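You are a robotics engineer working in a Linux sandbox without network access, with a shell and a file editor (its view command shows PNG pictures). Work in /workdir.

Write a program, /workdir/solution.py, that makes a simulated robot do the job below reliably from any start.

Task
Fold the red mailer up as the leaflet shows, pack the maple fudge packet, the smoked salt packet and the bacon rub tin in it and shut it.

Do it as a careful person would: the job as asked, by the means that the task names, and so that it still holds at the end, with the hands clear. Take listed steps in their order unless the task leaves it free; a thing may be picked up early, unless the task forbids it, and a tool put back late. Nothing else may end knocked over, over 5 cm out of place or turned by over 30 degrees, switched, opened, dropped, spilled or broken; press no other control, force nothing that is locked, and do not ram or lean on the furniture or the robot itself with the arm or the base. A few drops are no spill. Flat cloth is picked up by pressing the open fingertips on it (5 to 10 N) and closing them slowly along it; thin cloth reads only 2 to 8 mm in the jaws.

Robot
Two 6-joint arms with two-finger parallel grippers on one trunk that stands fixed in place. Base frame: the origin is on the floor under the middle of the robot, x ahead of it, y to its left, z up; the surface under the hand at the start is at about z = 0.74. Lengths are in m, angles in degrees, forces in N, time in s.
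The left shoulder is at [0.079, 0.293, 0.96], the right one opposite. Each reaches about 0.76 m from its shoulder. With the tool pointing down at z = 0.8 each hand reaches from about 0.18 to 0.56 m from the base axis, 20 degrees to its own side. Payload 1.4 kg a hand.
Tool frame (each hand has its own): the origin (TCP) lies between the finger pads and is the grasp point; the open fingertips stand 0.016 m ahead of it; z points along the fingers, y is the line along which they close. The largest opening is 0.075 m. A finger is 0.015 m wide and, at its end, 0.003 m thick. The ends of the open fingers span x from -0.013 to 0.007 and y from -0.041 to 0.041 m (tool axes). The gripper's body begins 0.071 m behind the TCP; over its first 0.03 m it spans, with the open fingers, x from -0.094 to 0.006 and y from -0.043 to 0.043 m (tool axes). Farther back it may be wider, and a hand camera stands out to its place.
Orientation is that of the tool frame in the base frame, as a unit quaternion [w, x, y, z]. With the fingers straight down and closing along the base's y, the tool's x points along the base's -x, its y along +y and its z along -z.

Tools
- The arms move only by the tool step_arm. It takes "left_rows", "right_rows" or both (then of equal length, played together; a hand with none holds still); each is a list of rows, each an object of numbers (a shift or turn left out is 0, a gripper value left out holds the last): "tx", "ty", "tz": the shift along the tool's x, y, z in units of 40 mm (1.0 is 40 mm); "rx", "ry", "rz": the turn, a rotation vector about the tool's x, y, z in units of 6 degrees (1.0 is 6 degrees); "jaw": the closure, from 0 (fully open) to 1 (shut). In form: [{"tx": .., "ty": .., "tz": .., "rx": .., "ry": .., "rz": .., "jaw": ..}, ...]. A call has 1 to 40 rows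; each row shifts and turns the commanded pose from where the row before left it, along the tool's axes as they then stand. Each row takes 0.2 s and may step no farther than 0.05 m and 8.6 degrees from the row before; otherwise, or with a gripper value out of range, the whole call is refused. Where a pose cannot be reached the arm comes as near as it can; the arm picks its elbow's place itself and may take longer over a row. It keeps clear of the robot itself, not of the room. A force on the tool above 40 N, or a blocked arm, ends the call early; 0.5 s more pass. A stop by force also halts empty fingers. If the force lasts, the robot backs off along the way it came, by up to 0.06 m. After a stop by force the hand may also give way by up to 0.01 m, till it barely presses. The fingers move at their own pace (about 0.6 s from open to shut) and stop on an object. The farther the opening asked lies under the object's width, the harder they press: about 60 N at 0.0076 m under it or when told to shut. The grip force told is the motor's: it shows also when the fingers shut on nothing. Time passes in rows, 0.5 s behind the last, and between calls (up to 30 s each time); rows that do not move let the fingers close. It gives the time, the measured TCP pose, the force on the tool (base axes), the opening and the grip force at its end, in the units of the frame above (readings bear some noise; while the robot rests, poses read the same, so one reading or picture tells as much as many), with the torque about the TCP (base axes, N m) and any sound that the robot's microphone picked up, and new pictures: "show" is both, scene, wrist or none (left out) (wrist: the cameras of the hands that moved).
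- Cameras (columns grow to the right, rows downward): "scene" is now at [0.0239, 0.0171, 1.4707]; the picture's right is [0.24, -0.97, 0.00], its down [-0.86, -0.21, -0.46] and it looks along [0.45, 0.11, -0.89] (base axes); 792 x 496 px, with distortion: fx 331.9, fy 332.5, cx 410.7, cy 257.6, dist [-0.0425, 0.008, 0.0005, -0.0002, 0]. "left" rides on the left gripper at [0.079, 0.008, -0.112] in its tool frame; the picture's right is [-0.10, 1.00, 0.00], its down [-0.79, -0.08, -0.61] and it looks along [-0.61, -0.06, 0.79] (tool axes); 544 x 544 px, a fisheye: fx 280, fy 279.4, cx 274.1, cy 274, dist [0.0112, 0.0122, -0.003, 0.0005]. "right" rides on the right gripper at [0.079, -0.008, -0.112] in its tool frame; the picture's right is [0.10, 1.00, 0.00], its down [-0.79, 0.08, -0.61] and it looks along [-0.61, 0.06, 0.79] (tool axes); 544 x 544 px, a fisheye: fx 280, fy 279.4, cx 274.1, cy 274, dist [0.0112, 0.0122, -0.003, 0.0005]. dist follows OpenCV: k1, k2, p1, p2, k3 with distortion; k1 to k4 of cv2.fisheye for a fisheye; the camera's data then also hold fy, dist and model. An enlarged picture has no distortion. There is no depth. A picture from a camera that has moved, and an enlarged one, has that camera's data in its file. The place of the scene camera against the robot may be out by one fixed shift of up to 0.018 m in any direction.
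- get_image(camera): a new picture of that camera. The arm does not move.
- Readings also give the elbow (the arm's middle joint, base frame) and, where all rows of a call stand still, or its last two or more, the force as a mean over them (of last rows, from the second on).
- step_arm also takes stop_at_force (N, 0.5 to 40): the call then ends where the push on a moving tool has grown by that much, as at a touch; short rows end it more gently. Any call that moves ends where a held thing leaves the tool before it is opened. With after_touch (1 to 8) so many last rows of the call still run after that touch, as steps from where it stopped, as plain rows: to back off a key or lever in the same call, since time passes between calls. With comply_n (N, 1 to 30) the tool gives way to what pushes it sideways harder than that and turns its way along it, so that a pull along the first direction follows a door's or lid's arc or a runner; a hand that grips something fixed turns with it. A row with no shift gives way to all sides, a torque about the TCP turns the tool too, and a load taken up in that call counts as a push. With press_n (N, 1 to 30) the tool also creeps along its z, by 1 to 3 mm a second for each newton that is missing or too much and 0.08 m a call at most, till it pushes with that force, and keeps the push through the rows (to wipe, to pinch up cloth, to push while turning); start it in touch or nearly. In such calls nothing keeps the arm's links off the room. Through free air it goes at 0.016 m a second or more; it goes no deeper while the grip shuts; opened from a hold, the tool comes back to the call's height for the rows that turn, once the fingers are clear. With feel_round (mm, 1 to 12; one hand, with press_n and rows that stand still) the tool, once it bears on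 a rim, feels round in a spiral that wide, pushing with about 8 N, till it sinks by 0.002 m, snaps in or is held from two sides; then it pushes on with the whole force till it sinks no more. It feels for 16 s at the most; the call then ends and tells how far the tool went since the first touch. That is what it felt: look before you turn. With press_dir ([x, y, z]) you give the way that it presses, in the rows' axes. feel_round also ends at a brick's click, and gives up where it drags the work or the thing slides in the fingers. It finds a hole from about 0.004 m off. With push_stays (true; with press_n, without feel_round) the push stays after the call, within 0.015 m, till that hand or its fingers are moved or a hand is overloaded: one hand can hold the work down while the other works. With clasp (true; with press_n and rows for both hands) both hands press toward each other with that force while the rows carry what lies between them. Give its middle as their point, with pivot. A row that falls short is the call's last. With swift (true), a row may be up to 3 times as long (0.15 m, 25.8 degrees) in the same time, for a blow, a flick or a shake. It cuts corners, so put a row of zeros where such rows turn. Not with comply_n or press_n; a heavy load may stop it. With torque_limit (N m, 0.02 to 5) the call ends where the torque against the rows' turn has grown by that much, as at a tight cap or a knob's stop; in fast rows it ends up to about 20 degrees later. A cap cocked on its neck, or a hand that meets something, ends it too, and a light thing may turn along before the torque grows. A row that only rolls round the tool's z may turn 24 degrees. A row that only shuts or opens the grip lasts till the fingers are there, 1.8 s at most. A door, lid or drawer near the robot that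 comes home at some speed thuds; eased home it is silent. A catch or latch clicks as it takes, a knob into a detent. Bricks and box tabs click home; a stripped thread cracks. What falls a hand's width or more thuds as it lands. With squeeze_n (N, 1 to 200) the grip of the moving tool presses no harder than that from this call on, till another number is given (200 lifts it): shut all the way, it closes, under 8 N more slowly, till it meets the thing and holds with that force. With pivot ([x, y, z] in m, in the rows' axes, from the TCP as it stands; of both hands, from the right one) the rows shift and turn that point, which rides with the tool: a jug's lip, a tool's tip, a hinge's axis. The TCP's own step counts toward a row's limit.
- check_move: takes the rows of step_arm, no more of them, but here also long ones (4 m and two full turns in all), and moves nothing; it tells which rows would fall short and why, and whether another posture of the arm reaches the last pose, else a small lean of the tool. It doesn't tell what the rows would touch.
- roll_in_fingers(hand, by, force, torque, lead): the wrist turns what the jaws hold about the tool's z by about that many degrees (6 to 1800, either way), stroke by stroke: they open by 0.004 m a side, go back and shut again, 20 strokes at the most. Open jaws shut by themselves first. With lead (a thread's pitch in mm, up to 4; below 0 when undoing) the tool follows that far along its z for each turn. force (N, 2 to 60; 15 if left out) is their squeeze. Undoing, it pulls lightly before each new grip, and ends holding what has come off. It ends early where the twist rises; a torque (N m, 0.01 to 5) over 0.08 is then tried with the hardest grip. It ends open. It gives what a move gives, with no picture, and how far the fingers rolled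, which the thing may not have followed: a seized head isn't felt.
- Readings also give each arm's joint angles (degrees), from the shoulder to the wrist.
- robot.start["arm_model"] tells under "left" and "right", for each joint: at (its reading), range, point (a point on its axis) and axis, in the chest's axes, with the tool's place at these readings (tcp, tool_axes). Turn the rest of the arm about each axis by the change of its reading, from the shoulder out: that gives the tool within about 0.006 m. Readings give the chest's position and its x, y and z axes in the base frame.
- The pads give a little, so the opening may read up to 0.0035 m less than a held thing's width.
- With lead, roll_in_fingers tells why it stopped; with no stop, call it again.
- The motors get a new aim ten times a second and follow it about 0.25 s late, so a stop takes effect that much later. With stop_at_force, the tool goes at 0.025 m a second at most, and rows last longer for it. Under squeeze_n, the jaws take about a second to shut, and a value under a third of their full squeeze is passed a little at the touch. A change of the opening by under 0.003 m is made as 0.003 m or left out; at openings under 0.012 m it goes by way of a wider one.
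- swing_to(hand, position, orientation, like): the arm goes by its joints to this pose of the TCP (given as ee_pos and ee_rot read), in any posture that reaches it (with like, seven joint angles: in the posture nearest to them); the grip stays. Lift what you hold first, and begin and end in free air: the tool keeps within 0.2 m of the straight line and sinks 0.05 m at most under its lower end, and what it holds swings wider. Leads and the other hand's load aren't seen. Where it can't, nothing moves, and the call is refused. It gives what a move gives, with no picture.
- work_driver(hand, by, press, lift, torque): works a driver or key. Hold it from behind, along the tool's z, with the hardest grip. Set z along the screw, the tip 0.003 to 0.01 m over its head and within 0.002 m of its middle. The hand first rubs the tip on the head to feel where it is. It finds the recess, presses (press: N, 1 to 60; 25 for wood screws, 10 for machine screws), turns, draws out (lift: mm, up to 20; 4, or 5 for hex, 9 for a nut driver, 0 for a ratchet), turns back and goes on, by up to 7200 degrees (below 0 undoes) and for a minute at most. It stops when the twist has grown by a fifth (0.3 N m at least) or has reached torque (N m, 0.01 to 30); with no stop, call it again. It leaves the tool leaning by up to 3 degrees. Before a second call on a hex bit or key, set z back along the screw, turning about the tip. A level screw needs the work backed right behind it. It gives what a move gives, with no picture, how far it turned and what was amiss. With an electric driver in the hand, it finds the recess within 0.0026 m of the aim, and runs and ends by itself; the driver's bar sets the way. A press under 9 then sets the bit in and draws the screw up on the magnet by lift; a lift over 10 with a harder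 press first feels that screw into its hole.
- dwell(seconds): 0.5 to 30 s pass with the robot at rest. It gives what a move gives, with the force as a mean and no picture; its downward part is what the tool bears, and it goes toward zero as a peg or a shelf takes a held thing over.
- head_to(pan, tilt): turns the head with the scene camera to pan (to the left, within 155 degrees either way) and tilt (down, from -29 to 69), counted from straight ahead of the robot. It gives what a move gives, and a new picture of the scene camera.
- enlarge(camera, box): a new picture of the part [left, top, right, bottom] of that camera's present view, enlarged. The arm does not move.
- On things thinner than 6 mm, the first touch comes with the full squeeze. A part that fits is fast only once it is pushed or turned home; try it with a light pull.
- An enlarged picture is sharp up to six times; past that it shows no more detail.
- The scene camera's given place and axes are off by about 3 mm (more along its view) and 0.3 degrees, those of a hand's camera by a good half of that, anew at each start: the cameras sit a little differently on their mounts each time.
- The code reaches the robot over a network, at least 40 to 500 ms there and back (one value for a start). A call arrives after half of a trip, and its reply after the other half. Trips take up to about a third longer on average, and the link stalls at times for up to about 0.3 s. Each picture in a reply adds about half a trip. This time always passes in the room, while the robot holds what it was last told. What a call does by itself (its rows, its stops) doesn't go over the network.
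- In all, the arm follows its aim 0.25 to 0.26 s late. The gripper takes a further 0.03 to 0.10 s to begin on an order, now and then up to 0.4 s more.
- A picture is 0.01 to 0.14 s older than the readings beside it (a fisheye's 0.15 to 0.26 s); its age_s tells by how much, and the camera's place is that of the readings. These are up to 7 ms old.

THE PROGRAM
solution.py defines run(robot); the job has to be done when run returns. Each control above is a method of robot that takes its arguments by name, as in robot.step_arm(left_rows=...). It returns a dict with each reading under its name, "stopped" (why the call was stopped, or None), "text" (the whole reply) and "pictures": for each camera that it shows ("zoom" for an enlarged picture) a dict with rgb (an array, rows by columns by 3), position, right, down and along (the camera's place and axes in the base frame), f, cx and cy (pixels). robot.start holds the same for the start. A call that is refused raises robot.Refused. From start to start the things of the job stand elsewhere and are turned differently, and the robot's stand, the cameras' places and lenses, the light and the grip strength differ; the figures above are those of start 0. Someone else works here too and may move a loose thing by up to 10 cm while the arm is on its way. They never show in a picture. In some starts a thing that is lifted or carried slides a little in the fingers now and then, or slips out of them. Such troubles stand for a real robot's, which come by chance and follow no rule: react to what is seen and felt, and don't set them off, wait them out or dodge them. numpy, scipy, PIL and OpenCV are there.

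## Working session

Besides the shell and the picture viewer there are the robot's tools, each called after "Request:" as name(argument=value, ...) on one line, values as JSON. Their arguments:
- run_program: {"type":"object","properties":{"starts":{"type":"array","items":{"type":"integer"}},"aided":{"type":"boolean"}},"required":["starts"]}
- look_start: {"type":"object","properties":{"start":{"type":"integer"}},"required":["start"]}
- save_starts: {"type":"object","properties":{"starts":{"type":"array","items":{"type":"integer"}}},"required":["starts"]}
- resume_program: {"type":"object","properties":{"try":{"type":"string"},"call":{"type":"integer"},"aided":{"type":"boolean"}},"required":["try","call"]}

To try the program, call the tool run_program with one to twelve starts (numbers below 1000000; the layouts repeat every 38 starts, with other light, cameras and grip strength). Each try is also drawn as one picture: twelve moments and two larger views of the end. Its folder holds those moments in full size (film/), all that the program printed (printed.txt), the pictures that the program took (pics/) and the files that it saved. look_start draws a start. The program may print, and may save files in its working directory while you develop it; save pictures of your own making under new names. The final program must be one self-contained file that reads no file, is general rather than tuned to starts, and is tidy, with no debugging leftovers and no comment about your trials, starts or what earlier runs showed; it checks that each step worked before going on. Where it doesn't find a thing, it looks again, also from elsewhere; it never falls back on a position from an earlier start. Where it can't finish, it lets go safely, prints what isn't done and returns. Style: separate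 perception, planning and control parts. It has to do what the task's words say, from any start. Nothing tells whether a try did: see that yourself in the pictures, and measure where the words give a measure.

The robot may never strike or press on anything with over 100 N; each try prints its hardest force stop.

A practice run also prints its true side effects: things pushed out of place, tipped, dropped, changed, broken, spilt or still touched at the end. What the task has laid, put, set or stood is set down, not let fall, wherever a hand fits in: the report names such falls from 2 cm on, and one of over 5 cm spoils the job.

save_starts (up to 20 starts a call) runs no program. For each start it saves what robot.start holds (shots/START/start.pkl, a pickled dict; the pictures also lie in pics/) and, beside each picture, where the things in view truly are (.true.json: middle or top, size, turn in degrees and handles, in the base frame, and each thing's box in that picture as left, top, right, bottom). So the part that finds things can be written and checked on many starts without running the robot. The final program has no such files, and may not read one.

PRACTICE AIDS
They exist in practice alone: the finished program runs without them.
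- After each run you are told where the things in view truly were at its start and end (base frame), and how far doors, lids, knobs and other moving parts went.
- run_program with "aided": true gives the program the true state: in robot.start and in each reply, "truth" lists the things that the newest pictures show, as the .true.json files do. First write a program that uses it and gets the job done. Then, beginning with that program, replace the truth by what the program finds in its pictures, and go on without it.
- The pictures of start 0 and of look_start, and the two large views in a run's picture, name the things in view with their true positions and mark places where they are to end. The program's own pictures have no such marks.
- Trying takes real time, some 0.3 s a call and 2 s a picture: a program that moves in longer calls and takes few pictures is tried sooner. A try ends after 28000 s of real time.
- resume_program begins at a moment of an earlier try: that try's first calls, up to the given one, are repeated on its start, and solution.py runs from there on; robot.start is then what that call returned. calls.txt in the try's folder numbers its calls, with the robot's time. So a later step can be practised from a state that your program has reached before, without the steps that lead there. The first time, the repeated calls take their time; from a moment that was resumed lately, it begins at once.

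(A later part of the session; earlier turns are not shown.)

Request:
run_program(starts=[805,810,811,812,813,814])

```text
start 805: the program ran to its end; ended at 1040 s after 429 calls; force stops 0; side effects: none; picture: runs/082_start805/film.png
truly, at the start (base frame, m): red mailer middle [0.418, 0.057, 0.741], turned -155.0 degrees; maple fudge packet middle [0.381, 0.289, 0.749], turned 1.0 degrees; red mailer inside top [0.42, 0.053, 0.743], turned -155.0 degrees; smoked salt packet middle [0.568, 0.286, 0.749], turned 110.0 degrees; bacon rub tin middle [0.342, -0.228, 0.749], turned -18.0 degrees; red mailer right wall top middle [0.269, -0.012, 0.741], turned to -0.0 degrees (shut 90.0, open 0.0); red mailer right inner wall middle [0.237, -0.026, 0.741], turned to -0.0 degrees (shut 90.0, open 0.0); red mailer right outer wall middle [0.3, 0.003, 0.741], turned to -0.0 degrees (shut 90.0, open 0.0); red mailer front wall middle [0.382, 0.137, 0.741], turned to 0.0 degrees (shut 90.0, open 0.0); red mailer right front ear middle [0.273, 0.086, 0.741], turned to -0.0 degrees (shut 90.0, open 0.0); red mailer right back ear middle [0.345, -0.072, 0.741], turned to 0.0 degrees (shut 90.0, open 0.0); red mailer left front ear middle [0.492, 0.186, 0.741], turned to -0.0 degrees (shut 90.0, open 0.0); red mailer right lid wing middle [0.391, -0.148, 0.741], turned to 0.0 degrees (shut 90.0, open 0.0); red mailer back wall middle [0.455, -0.023, 0.741], turned to -0.0 degrees (shut 90.0, open 0.0); red mailer left outer wall middle [0.537, 0.111, 0.741], turned to -0.0 degrees (shut 90.0, open 0.0); red mailer left wall top middle [0.568, 0.125, 0.741], turned to 0.0 degrees (shut 90.0, open 0.0)
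truly, at the end (base frame, m): red mailer middle [0.402, -0.01, 0.741], turned -91.0 degrees; maple fudge packet middle [0.406, 0.046, 0.752], turned -1.0 degrees; red mailer inside top [0.406, -0.01, 0.743], turned -91.0 degrees; smoked salt packet middle [0.402, -0.002, 0.752], turned 180.0 degrees; bacon rub tin middle [0.395, -0.064, 0.752], turned 14.0 degrees; large drip ring middle [0.379, -0.574, 0.746], turned -90.0 degrees; copper coil middle [0.379, 0.669, 0.757], turned -90.0 degrees; coil rest middle [0.379, 0.669, 0.747], turned -90.0 degrees; red mailer left wall top middle [0.404, 0.085, 0.805], turned to 89.3 degrees (shut 90.0, open 0.0); red mailer right wall top middle [0.4, -0.105, 0.805], turned to 86.8 degrees (shut 90.0, open 0.0); red mailer left front ear middle [0.372, 0.085, 0.772], turned to 89.5 degrees (shut 90.0, open 0.0); red mailer right front ear middle [0.368, -0.105, 0.772], turned to 89.5 degrees (shut 90.0, open 0.0); red mailer left outer wall middle [0.404, 0.088, 0.773], turned to 89.6 degrees (shut 90.0, open 0.0); red mailer right outer wall middle [0.4, -0.109, 0.773], turned to 89.6 degrees (shut 90.0, open 0.0); red mailer left inner wall middle [0.404, 0.081, 0.774], turned to 90.1 degrees (shut 90.0, open 0.0); red mailer right inner wall middle [0.4, -0.102, 0.774], turned to 92.5 degrees (shut 90.0, open 0.0)
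truly, parts that move: red mailer right wall top turns from 90 (shut) to 0 (open) degrees: -0 at the start, -0.1 to 94.4 on the way, 86.8 at the end; red mailer right inner wall turns from 90 (shut) to 0 (open) degrees: -0 at the start, -0.1 to 108.9 on the way, 92.5 at the end; red mailer right outer wall turns from 90 (shut) to 0 (open) degrees: -0 at the start, -0 to 90.4 on the way, 89.6 at the end; red mailer front wall turns from 90 (shut) to 0 (open) degrees: 0 at the start, 0 to 143 on the way, 89.4 at the end; red mailer right front ear turns from 90 (shut) to 0 (open) degrees: -0 at the start, -13.9 to 156.9 on the way, 89.5 at the end; red mailer right back ear turns from 90 (shut) to 0 (open) degrees: 0 at the start, -30.3 to 163.7 on the way, 89.5 at the end; red mailer left front ear turns from 90 (shut) to 0 (open) degrees: -0 at the start, -13.9 to 163.8 on the way, 89.5 at the end; red mailer right lid wing turns from 90 (shut) to 0 (open) degrees: 0 at the start, 0 to 167.2 on the way, 97.5 at the end
The mailer is folded, packed and shut.

start 810: the program ran to its end; ended at 1276 s after 538 calls; force stops 0; side effects: none; picture: runs/082_start810/film.png
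truly, at the start (base frame, m): red mailer middle [0.437, -0.101, 0.741], turned -96.0 degrees; maple fudge packet middle [0.44, 0.291, 0.749], turned 114.0 degrees; red mailer inside top [0.441, -0.102, 0.743], turned -96.0 degrees; smoked salt packet middle [0.522, 0.195, 0.749], turned 81.0 degrees; bacon rub tin middle [0.529, -0.405, 0.749], turned -78.0 degrees; red mailer right front ear middle [0.338, -0.212, 0.741], turned to -0.0 degrees (shut 90.0, open 0.0); red mailer left front ear middle [0.363, 0.027, 0.741], turned to -0.0 degrees (shut 90.0, open 0.0); red mailer right outer wall middle [0.424, -0.23, 0.741], turned to -0.0 degrees (shut 90.0, open 0.0); red mailer right wall top middle [0.42, -0.265, 0.741], turned to 0.0 degrees (shut 90.0, open 0.0); red mailer front wall middle [0.349, -0.092, 0.741], turned to 0.0 degrees (shut 90.0, open 0.0); red mailer right inner wall middle [0.417, -0.299, 0.741], turned to 0.0 degrees (shut 90.0, open 0.0); red mailer left wall top middle [0.453, 0.063, 0.741], turned to 0.0 degrees (shut 90.0, open 0.0); red mailer left inner wall middle [0.457, 0.097, 0.741], turned to 0.0 degrees (shut 90.0, open 0.0); red mailer left outer wall middle [0.45, 0.028, 0.741], turned to -0.0 degrees (shut 90.0, open 0.0); red mailer right back ear middle [0.511, -0.229, 0.741], turned to 0.0 degrees (shut 90.0, open 0.0); red mailer back wall middle [0.524, -0.11, 0.741], turned to -0.0 degrees (shut 90.0, open 0.0)
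truly, at the end (base frame, m): red mailer middle [0.368, -0.109, 0.741], turned -120.0 degrees; maple fudge packet middle [0.394, -0.057, 0.752], turned 149.0 degrees; red mailer inside top [0.372, -0.111, 0.743], turned -120.0 degrees; smoked salt packet middle [0.37, -0.102, 0.752], turned 147.0 degrees; bacon rub tin middle [0.339, -0.154, 0.752], turned -134.0 degrees; red mailer right lid wing middle [0.353, -0.216, 0.861], turned to 56.2 degrees (shut 90.0, open 0.0); copper coil middle [0.329, 0.519, 0.757], turned -90.0 degrees; coil rest middle [0.329, 0.519, 0.747], turned -90.0 degrees; red mailer right wall top middle [0.32, -0.191, 0.804], turned to 93.5 degrees (shut 90.0, open 0.0); red mailer right outer wall middle [0.318, -0.194, 0.773], turned to 89.6 degrees (shut 90.0, open 0.0); red mailer right inner wall middle [0.322, -0.188, 0.773], turned to 85.8 degrees (shut 90.0, open 0.0); red mailer tuck flap middle [0.405, -0.131, 0.934], turned to 46.9 degrees (shut 90.0, open 0.0); red mailer right front ear middle [0.293, -0.175, 0.772], turned to 89.5 degrees (shut 90.0, open 0.0); red mailer lid middle [0.42, -0.139, 0.859], turned to -1.7 degrees (shut 90.0, open 0.0); coil carrier middle [0.514, 0.519, 0.752], turned -78.0 degrees; red mailer back wall middle [0.417, -0.138, 0.773], turned to 89.0 degrees (shut 90.0, open 0.0)
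truly, parts that move: red mailer right front ear turns from 90 (shut) to 0 (open) degrees: -0 at the start, -17.4 to 164.3 on the way, 89.5 at the end; red mailer left front ear turns from 90 (shut) to 0 (open) degrees: -0 at the start, -17.4 to 159.9 on the way, 89.5 at the end; red mailer right outer wall turns from 90 (shut) to 0 (open) degrees: -0 at the start, -0 to 89.9 on the way, 89.6 at the end; red mailer right wall top turns from 90 (shut) to 0 (open) degrees: 0 at the start, -0.1 to 96 on the way, 93.5 at the end; red mailer front wall turns from 90 (shut) to 0 (open) degrees: 0 at the start, 0 to 144.2 on the way, 89.7 at the end; red mailer right inner wall turns from 90 (shut) to 0 (open) degrees: 0 at the start, 0 to 109 on the way, 85.8 at the end; red mailer left wall top turns from 90 (shut) to 0 (open) degrees: 0 at the start, -0.5 to 97.6 on the way, 93.6 at the end; red mailer left inner wall turns from 90 (shut) to 0 (open) degrees: 0 at the start, 0 to 109.2 on the way, 85.8 at the end
While trying to shut the lid: the card does not give way as it should
While trying to shut the lid: the lid is not to be seen
While trying to shut the lid: the lid is not to be seen
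While trying to shut the lid: the lid is not to be seen
While trying to shut the lid: the lid is not to be seen
While trying to shut the lid: the lid is not to be seen
Beginning a step again: could not shut the lid
While trying to shut the lid: the lid is not to be seen
While trying to shut the lid: the lid is not to be seen
While trying to shut the lid: the lid is not to be seen
While trying to shut the lid: the lid is not to be seen
While trying to shut the lid: the lid is not to be seen
While trying to shut the lid: the lid is not to be seen
While trying to shut the lid: the lid is not to be seen
Stopped: could not shut the lid. Not done: shut the lid.

start 811: the program ran to its end; ended at 1270 s after 469 calls; force stops 0; side effects: none; picture: runs/082_start811/film.png
truly, at the start (base frame, m): red mailer middle [0.443, 0.012, 0.741], turned -8.0 degrees; maple fudge packet middle [0.216, 0.249, 0.749], turned -173.0 degrees; red mailer inside top [0.444, 0.016, 0.743], turned -8.0 degrees; smoked salt packet middle [0.234, 0.37, 0.749], turned -137.0 degrees; bacon rub tin middle [0.471, -0.278, 0.749], turned 58.0 degrees; red mailer left lid wing middle [0.359, 0.201, 0.741], turned to 0.0 degrees (shut 90.0, open 0.0); red mailer left front ear middle [0.312, -0.057, 0.741], turned to -0.0 degrees (shut 90.0, open 0.0); red mailer lid middle [0.468, 0.185, 0.741], turned to -0.0 degrees (shut 90.0, open 0.0); red mailer front wall middle [0.431, -0.074, 0.741], turned to 0.0 degrees (shut 90.0, open 0.0); red mailer tuck flap middle [0.48, 0.267, 0.741], turned to -0.0 degrees (shut 90.0, open 0.0); red mailer left back ear middle [0.337, 0.115, 0.741], turned to 0.0 degrees (shut 90.0, open 0.0); red mailer left outer wall middle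 [0.315, 0.031, 0.741], turned to -0.0 degrees (shut 90.0, open 0.0); red mailer left wall top middle [0.28, 0.036, 0.741], turned to 0.0 degrees (shut 90.0, open 0.0); red mailer back wall middle [0.456, 0.1, 0.741], turned to -0.0 degrees (shut 90.0, open 0.0); red mailer left inner wall middle [0.246, 0.04, 0.741], turned to 0.0 degrees (shut 90.0, open 0.0); red mailer right lid wing middle [0.577, 0.17, 0.741], turned to 0.0 degrees (shut 90.0, open 0.0)
truly, at the end (base frame, m): red mailer middle [0.414, 0.003, 0.741], turned -86.0 degrees; maple fudge packet middle [0.417, 0.061, 0.752], turned -179.0 degrees; red mailer inside top [0.418, 0.004, 0.743], turned -86.0 degrees; smoked salt packet middle [0.418, 0.014, 0.752], turned -176.0 degrees; bacon rub tin middle [0.406, -0.045, 0.752], turned 94.0 degrees; copper coil middle [0.279, 0.619, 0.757], turned -90.0 degrees; coil rest middle [0.279, 0.619, 0.747], turned -90.0 degrees; large drip ring middle [0.279, -0.624, 0.746], turned -90.0 degrees; pan support middle [0.459, -0.631, 0.767], turned -90.0 degrees; coil carrier middle [0.464, 0.619, 0.752], turned -78.0 degrees; red mailer left wall top middle [0.407, 0.098, 0.805], turned to 89.3 degrees (shut 90.0, open 0.0); red mailer right wall top middle [0.422, -0.091, 0.805], turned to 87.8 degrees (shut 90.0, open 0.0); red mailer right front ear middle [0.39, -0.094, 0.772], turned to 89.5 degrees (shut 90.0, open 0.0); red mailer left front ear middle [0.376, 0.096, 0.772], turned to 89.7 degrees (shut 90.0, open 0.0); red mailer left outer wall middle [0.407, 0.102, 0.773], turned to 89.6 degrees (shut 90.0, open 0.0); red mailer right outer wall middle [0.422, -0.095, 0.773], turned to 89.6 degrees (shut 90.0, open 0.0)
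truly, parts that move: red mailer left lid wing turns from 90 (shut) to 0 (open) degrees: 0 at the start, 0 to 164.9 on the way, 96.2 at the end; red mailer left front ear turns from 90 (shut) to 0 (open) degrees: -0 at the start, -16.6 to 157.7 on the way, 89.7 at the end; red mailer lid turns from 90 (shut) to 0 (open) degrees: -0 at the start, -15.2 to 91.5 on the way, 91.5 at the end; red mailer front wall turns from 90 (shut) to 0 (open) degrees: 0 at the start, 0 to 143.9 on the way, 89.5 at the end; red mailer tuck flap turns from 90 (shut) to 0 (open) degrees: -0 at the start, -0.1 to 115.5 on the way, 88.1 at the end; red mailer left back ear turns from 90 (shut) to 0 (open) degrees: 0 at the start, -30.7 to 163.5 on the way, 89.5 at the end; red mailer left outer wall turns from 90 (shut) to 0 (open) degrees: -0 at the start, -0.1 to 90.4 on the way, 89.6 at the end; red mailer left wall top turns from 90 (shut) to 0 (open) degrees: 0 at the start, -0.5 to 94.9 on the way, 89.3 at the end
The mailer is folded, packed and shut.

start 812: the program ran to its end; ended at 948 s after 418 calls; force stops 0; side effects: none; picture: runs/082_start812/film.png
truly, at the start (base frame, m): red mailer middle [0.508, 0.035, 0.741], turned -34.0 degrees; maple fudge packet middle [0.469, 0.472, 0.749], turned -137.0 degrees; red mailer inside top [0.51, 0.038, 0.743], turned -34.0 degrees; smoked salt packet middle [0.55, 0.351, 0.749], turned 114.0 degrees; bacon rub tin middle [0.51, -0.265, 0.749], turned -5.0 degrees; red mailer left front ear middle [0.36, 0.029, 0.741], turned to -0.0 degrees (shut 90.0, open 0.0); red mailer front wall middle [0.459, -0.038, 0.741], turned to 0.0 degrees (shut 90.0, open 0.0); red mailer left inner wall middle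 [0.342, 0.145, 0.741], turned to 0.0 degrees (shut 90.0, open 0.0); red mailer left wall top middle [0.371, 0.127, 0.741], turned to 0.0 degrees (shut 90.0, open 0.0); red mailer left back ear middle [0.456, 0.174, 0.741], turned to 0.0 degrees (shut 90.0, open 0.0); red mailer left outer wall middle [0.4, 0.107, 0.741], turned to -0.0 degrees (shut 90.0, open 0.0); red mailer left lid wing middle [0.513, 0.242, 0.741], turned to 0.0 degrees (shut 90.0, open 0.0); red mailer right front ear middle [0.56, -0.103, 0.741], turned to -0.0 degrees (shut 90.0, open 0.0); red mailer back wall middle [0.557, 0.109, 0.741], turned to -0.0 degrees (shut 90.0, open 0.0); red mailer right outer wall middle [0.616, -0.037, 0.741], turned to -0.0 degrees (shut 90.0, open 0.0); red mailer lid middle [0.604, 0.18, 0.741], turned to -0.0 degrees (shut 90.0, open 0.0)
truly, at the end (base frame, m): red mailer middle [0.428, 0.01, 0.741], turned -83.0 degrees; maple fudge packet middle [0.425, 0.066, 0.752], turned -175.0 degrees; red mailer inside top [0.432, 0.011, 0.743], turned -83.0 degrees; smoked salt packet middle [0.427, 0.018, 0.752], turned -173.0 degrees; bacon rub tin middle [0.42, -0.038, 0.752], turned 34.0 degrees; large drip ring middle [0.429, -0.574, 0.746], turned -90.0 degrees; red mailer left wall top middle [0.417, 0.105, 0.805], turned to 89.4 degrees (shut 90.0, open 0.0); copper coil middle [0.429, 0.669, 0.757], turned -90.0 degrees; red mailer left front ear middle [0.385, 0.101, 0.772], turned to 89.5 degrees (shut 90.0, open 0.0); red mailer left outer wall middle [0.416, 0.108, 0.773], turned to 89.6 degrees (shut 90.0, open 0.0); coil rest middle [0.429, 0.669, 0.747], turned -90.0 degrees; red mailer right wall top middle [0.44, -0.084, 0.805], turned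 to 89.5 degrees (shut 90.0, open 0.0); red mailer right front ear middle [0.408, -0.088, 0.772], turned to 89.5 degrees (shut 90.0, open 0.0); red mailer left inner wall middle [0.417, 0.101, 0.774], turned to 90.0 degrees (shut 90.0, open 0.0); red mailer left lid wing middle [0.419, 0.096, 0.779], turned to 91.4 degrees (shut 90.0, open 0.0); red mailer right outer wall middle [0.44, -0.088, 0.773], turned to 89.6 degrees (shut 90.0, open 0.0)
truly, parts that move: red mailer left front ear turns from 90 (shut) to 0 (open) degrees: -0 at the start, -16.3 to 161.3 on the way, 89.5 at the end; red mailer front wall turns from 90 (shut) to 0 (open) degrees: 0 at the start, 0 to 143.8 on the way, 89.4 at the end; red mailer left inner wall turns from 90 (shut) to 0 (open) degrees: 0 at the start, -0.1 to 106.4 on the way, 90 at the end; red mailer left wall top turns from 90 (shut) to 0 (open) degrees: 0 at the start, -0.5 to 98.1 on the way, 89.4 at the end; red mailer left back ear turns from 90 (shut) to 0 (open) degrees: 0 at the start, -31.1 to 159.3 on the way, 89.8 at the end; red mailer left outer wall turns from 90 (shut) to 0 (open) degrees: -0 at the start, -0.1 to 90.4 on the way, 89.6 at the end; red mailer left lid wing turns from 90 (shut) to 0 (open) degrees: 0 at the start, 0 to 157.5 on the way, 91.4 at the end; red mailer right front ear turns from 90 (shut) to 0 (open) degrees: -0 at the start, -16.3 to 164.1 on the way, 89.5 at the end
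While trying to pack the smoked salt packet: the smoked salt packet is not in the fingers
The mailer is folded, packed and shut.

start 813: the program ran to its end; ended at 993 s after 436 calls; force stops 0; side effects: none; picture: runs/082_start813/film.png
truly, at the start (base frame, m): red mailer middle [0.317, -0.002, 0.741], turned -111.0 degrees; maple fudge packet middle [0.486, 0.214, 0.749], turned -91.0 degrees; red mailer inside top [0.321, -0.004, 0.743], turned -111.0 degrees; smoked salt packet middle [0.411, 0.319, 0.749], turned 114.0 degrees; bacon rub tin middle [0.314, -0.3, 0.749], turned -145.0 degrees; copper coil middle [0.279, 0.569, 0.757], turned -90.0 degrees; red mailer right outer wall middle [0.271, -0.124, 0.741], turned to -0.0 degrees (shut 90.0, open 0.0); red mailer right front ear middle [0.193, -0.083, 0.741], turned to -0.0 degrees (shut 90.0, open 0.0); red mailer right wall top middle [0.258, -0.156, 0.741], turned to 0.0 degrees (shut 90.0, open 0.0); coil rest middle [0.279, 0.569, 0.747], turned -90.0 degrees; red mailer front wall middle [0.235, 0.029, 0.741], turned to 0.0 degrees (shut 90.0, open 0.0); red mailer right inner wall middle [0.246, -0.188, 0.741], turned to 0.0 degrees (shut 90.0, open 0.0); red mailer right back ear middle [0.355, -0.145, 0.741], turned to 0.0 degrees (shut 90.0, open 0.0); red mailer back wall middle [0.399, -0.034, 0.741], turned to -0.0 degrees (shut 90.0, open 0.0); red mailer right lid wing middle [0.441, -0.167, 0.741], turned to 0.0 degrees (shut 90.0, open 0.0); red mailer left front ear middle [0.279, 0.141, 0.741], turned to -0.0 degrees (shut 90.0, open 0.0)
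truly, at the end (base frame, m): red mailer middle [0.391, -0.008, 0.741], turned -94.0 degrees; maple fudge packet middle [0.393, 0.048, 0.752], turned -4.0 degrees; red mailer inside top [0.395, -0.008, 0.743], turned -94.0 degrees; smoked salt packet middle [0.388, -0.002, 0.752], turned 177.0 degrees; bacon rub tin middle [0.381, -0.058, 0.752], turned -47.0 degrees; copper coil middle [0.279, 0.569, 0.757], turned -90.0 degrees; coil rest middle [0.279, 0.569, 0.747], turned -90.0 degrees; coil carrier middle [0.464, 0.569, 0.752], turned -78.0 degrees; large drip ring middle [0.279, -0.674, 0.746], turned -90.0 degrees; red mailer left wall top middle [0.398, 0.087, 0.804], turned to 93.3 degrees (shut 90.0, open 0.0); red mailer right wall top middle [0.384, -0.103, 0.805], turned to 87.3 degrees (shut 90.0, open 0.0); red mailer left outer wall middle [0.398, 0.09, 0.773], turned to 89.6 degrees (shut 90.0, open 0.0); red mailer right outer wall middle [0.383, -0.106, 0.773], turned to 89.6 degrees (shut 90.0, open 0.0); red mailer left inner wall middle [0.397, 0.083, 0.773], turned to 86.1 degrees (shut 90.0, open 0.0); red mailer left lid wing middle [0.398, 0.077, 0.779], turned to 94.4 degrees (shut 90.0, open 0.0); red mailer right inner wall middle [0.384, -0.099, 0.774], turned to 92.0 degrees (shut 90.0, open 0.0)
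truly, parts that move: red mailer right outer wall turns from 90 (shut) to 0 (open) degrees: -0 at the start, -0 to 90.4 on the way, 89.6 at the end; red mailer right front ear turns from 90 (shut) to 0 (open) degrees: -0 at the start, -15 to 156.3 on the way, 89.5 at the end; red mailer right wall top turns from 90 (shut) to 0 (open) degrees: 0 at the start, -0.1 to 94.5 on the way, 87.3 at the end; red mailer front wall turns from 90 (shut) to 0 (open) degrees: 0 at the start, 0 to 143.5 on the way, 89.4 at the end; red mailer right inner wall turns from 90 (shut) to 0 (open) degrees: 0 at the start, -0.1 to 111.6 on the way, 92 at the end; red mailer right back ear turns from 90 (shut) to 0 (open) degrees: 0 at the start, -29.6 to 161.4 on the way, 89.5 at the end; red mailer back wall turns from 90 (shut) to 0 (open) degrees: -0 at the start, -0.1 to 148.7 on the way, 90.9 at the end; red mailer right lid wing turns from 90 (shut) to 0 (open) degrees: 0 at the start, 0 to 168.7 on the way, 98 at the end
The mailer is folded, packed and shut.

start 814: the program ran to its end; ended at 1015 s after 416 calls; force stops 0; side effects: none; picture: runs/082_start814/film.png
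truly, at the start (base frame, m): red mailer middle [0.334, -0.032, 0.741], turned -116.0 degrees; maple fudge packet middle [0.53, 0.225, 0.749], turned 24.0 degrees; red mailer inside top [0.337, -0.033, 0.743], turned -116.0 degrees; smoked salt packet middle [0.351, 0.261, 0.749], turned -154.0 degrees; bacon rub tin middle [0.522, -0.379, 0.749], turned 151.0 degrees; red mailer right outer wall middle [0.277, -0.149, 0.741], turned to -0.0 degrees (shut 90.0, open 0.0); red mailer right wall top middle [0.262, -0.18, 0.741], turned to 0.0 degrees (shut 90.0, open 0.0); red mailer right back ear middle [0.359, -0.177, 0.741], turned to 0.0 degrees (shut 90.0, open 0.0); red mailer right inner wall middle [0.247, -0.211, 0.741], turned to 0.0 degrees (shut 90.0, open 0.0); red mailer right front ear middle [0.203, -0.102, 0.741], turned to -0.0 degrees (shut 90.0, open 0.0); red mailer left front ear middle [0.308, 0.114, 0.741], turned to -0.0 degrees (shut 90.0, open 0.0); red mailer back wall middle [0.413, -0.07, 0.741], turned to -0.0 degrees (shut 90.0, open 0.0); red mailer left outer wall middle [0.39, 0.085, 0.741], turned to -0.0 degrees (shut 90.0, open 0.0); red mailer left wall top middle [0.406, 0.117, 0.741], turned to 0.0 degrees (shut 90.0, open 0.0); red mailer front wall middle [0.255, 0.007, 0.741], turned to 0.0 degrees (shut 90.0, open 0.0); red mailer left inner wall middle [0.421, 0.148, 0.741], turned to 0.0 degrees (shut 90.0, open 0.0)
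truly, at the end (base frame, m): red mailer middle [0.404, -0.005, 0.741], turned -91.0 degrees; maple fudge packet middle [0.403, 0.045, 0.752], turned -3.0 degrees; red mailer inside top [0.408, -0.005, 0.743], turned -91.0 degrees; smoked salt packet middle [0.403, 0.001, 0.752], turned 179.0 degrees; bacon rub tin middle [0.394, -0.055, 0.752], turned -180.0 degrees; copper coil middle [0.329, 0.569, 0.757], turned -90.0 degrees; coil rest middle [0.329, 0.569, 0.747], turned -90.0 degrees; large drip ring middle [0.329, -0.674, 0.746], turned -90.0 degrees; red mailer right wall top middle [0.403, -0.101, 0.805], turned to 88.5 degrees (shut 90.0, open 0.0); coil carrier middle [0.514, 0.569, 0.752], turned -78.0 degrees; red mailer right front ear middle [0.371, -0.1, 0.772], turned to 89.5 degrees (shut 90.0, open 0.0); red mailer left wall top middle [0.404, 0.09, 0.805], turned to 89.3 degrees (shut 90.0, open 0.0); red mailer right outer wall middle [0.403, -0.104, 0.773], turned to 89.6 degrees (shut 90.0, open 0.0); red mailer left front ear middle [0.373, 0.09, 0.772], turned to 89.8 degrees (shut 90.0, open 0.0); red mailer right inner wall middle [0.403, -0.097, 0.774], turned to 90.9 degrees (shut 90.0, open 0.0); red mailer right lid wing middle [0.404, -0.09, 0.779], turned to 97.0 degrees (shut 90.0, open 0.0)
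truly, parts that move: red mailer right outer wall turns from 90 (shut) to 0 (open) degrees: -0 at the start, -0 to 90.3 on the way, 89.6 at the end; red mailer right wall top turns from 90 (shut) to 0 (open) degrees: 0 at the start, -0.1 to 97.6 on the way, 88.5 at the end; red mailer right back ear turns from 90 (shut) to 0 (open) degrees: 0 at the start, -29.3 to 161.1 on the way, 89.5 at the end; red mailer right inner wall turns from 90 (shut) to 0 (open) degrees: 0 at the start, 0 to 108.8 on the way, 90.9 at the end; red mailer right front ear turns from 90 (shut) to 0 (open) degrees: -0 at the start, -16.2 to 166 on the way, 89.5 at the end; red mailer left front ear turns from 90 (shut) to 0 (open) degrees: -0 at the start, -16.2 to 166 on the way, 89.8 at the end; red mailer back wall turns from 90 (shut) to 0 (open) degrees: -0 at the start, -0.3 to 148.6 on the way, 90.9 at the end; red mailer left outer wall turns from 90 (shut) to 0 (open) degrees: -0 at the start, -0.1 to 90.4 on the way, 89.6 at the end
The mailer is folded, packed and shut.
```

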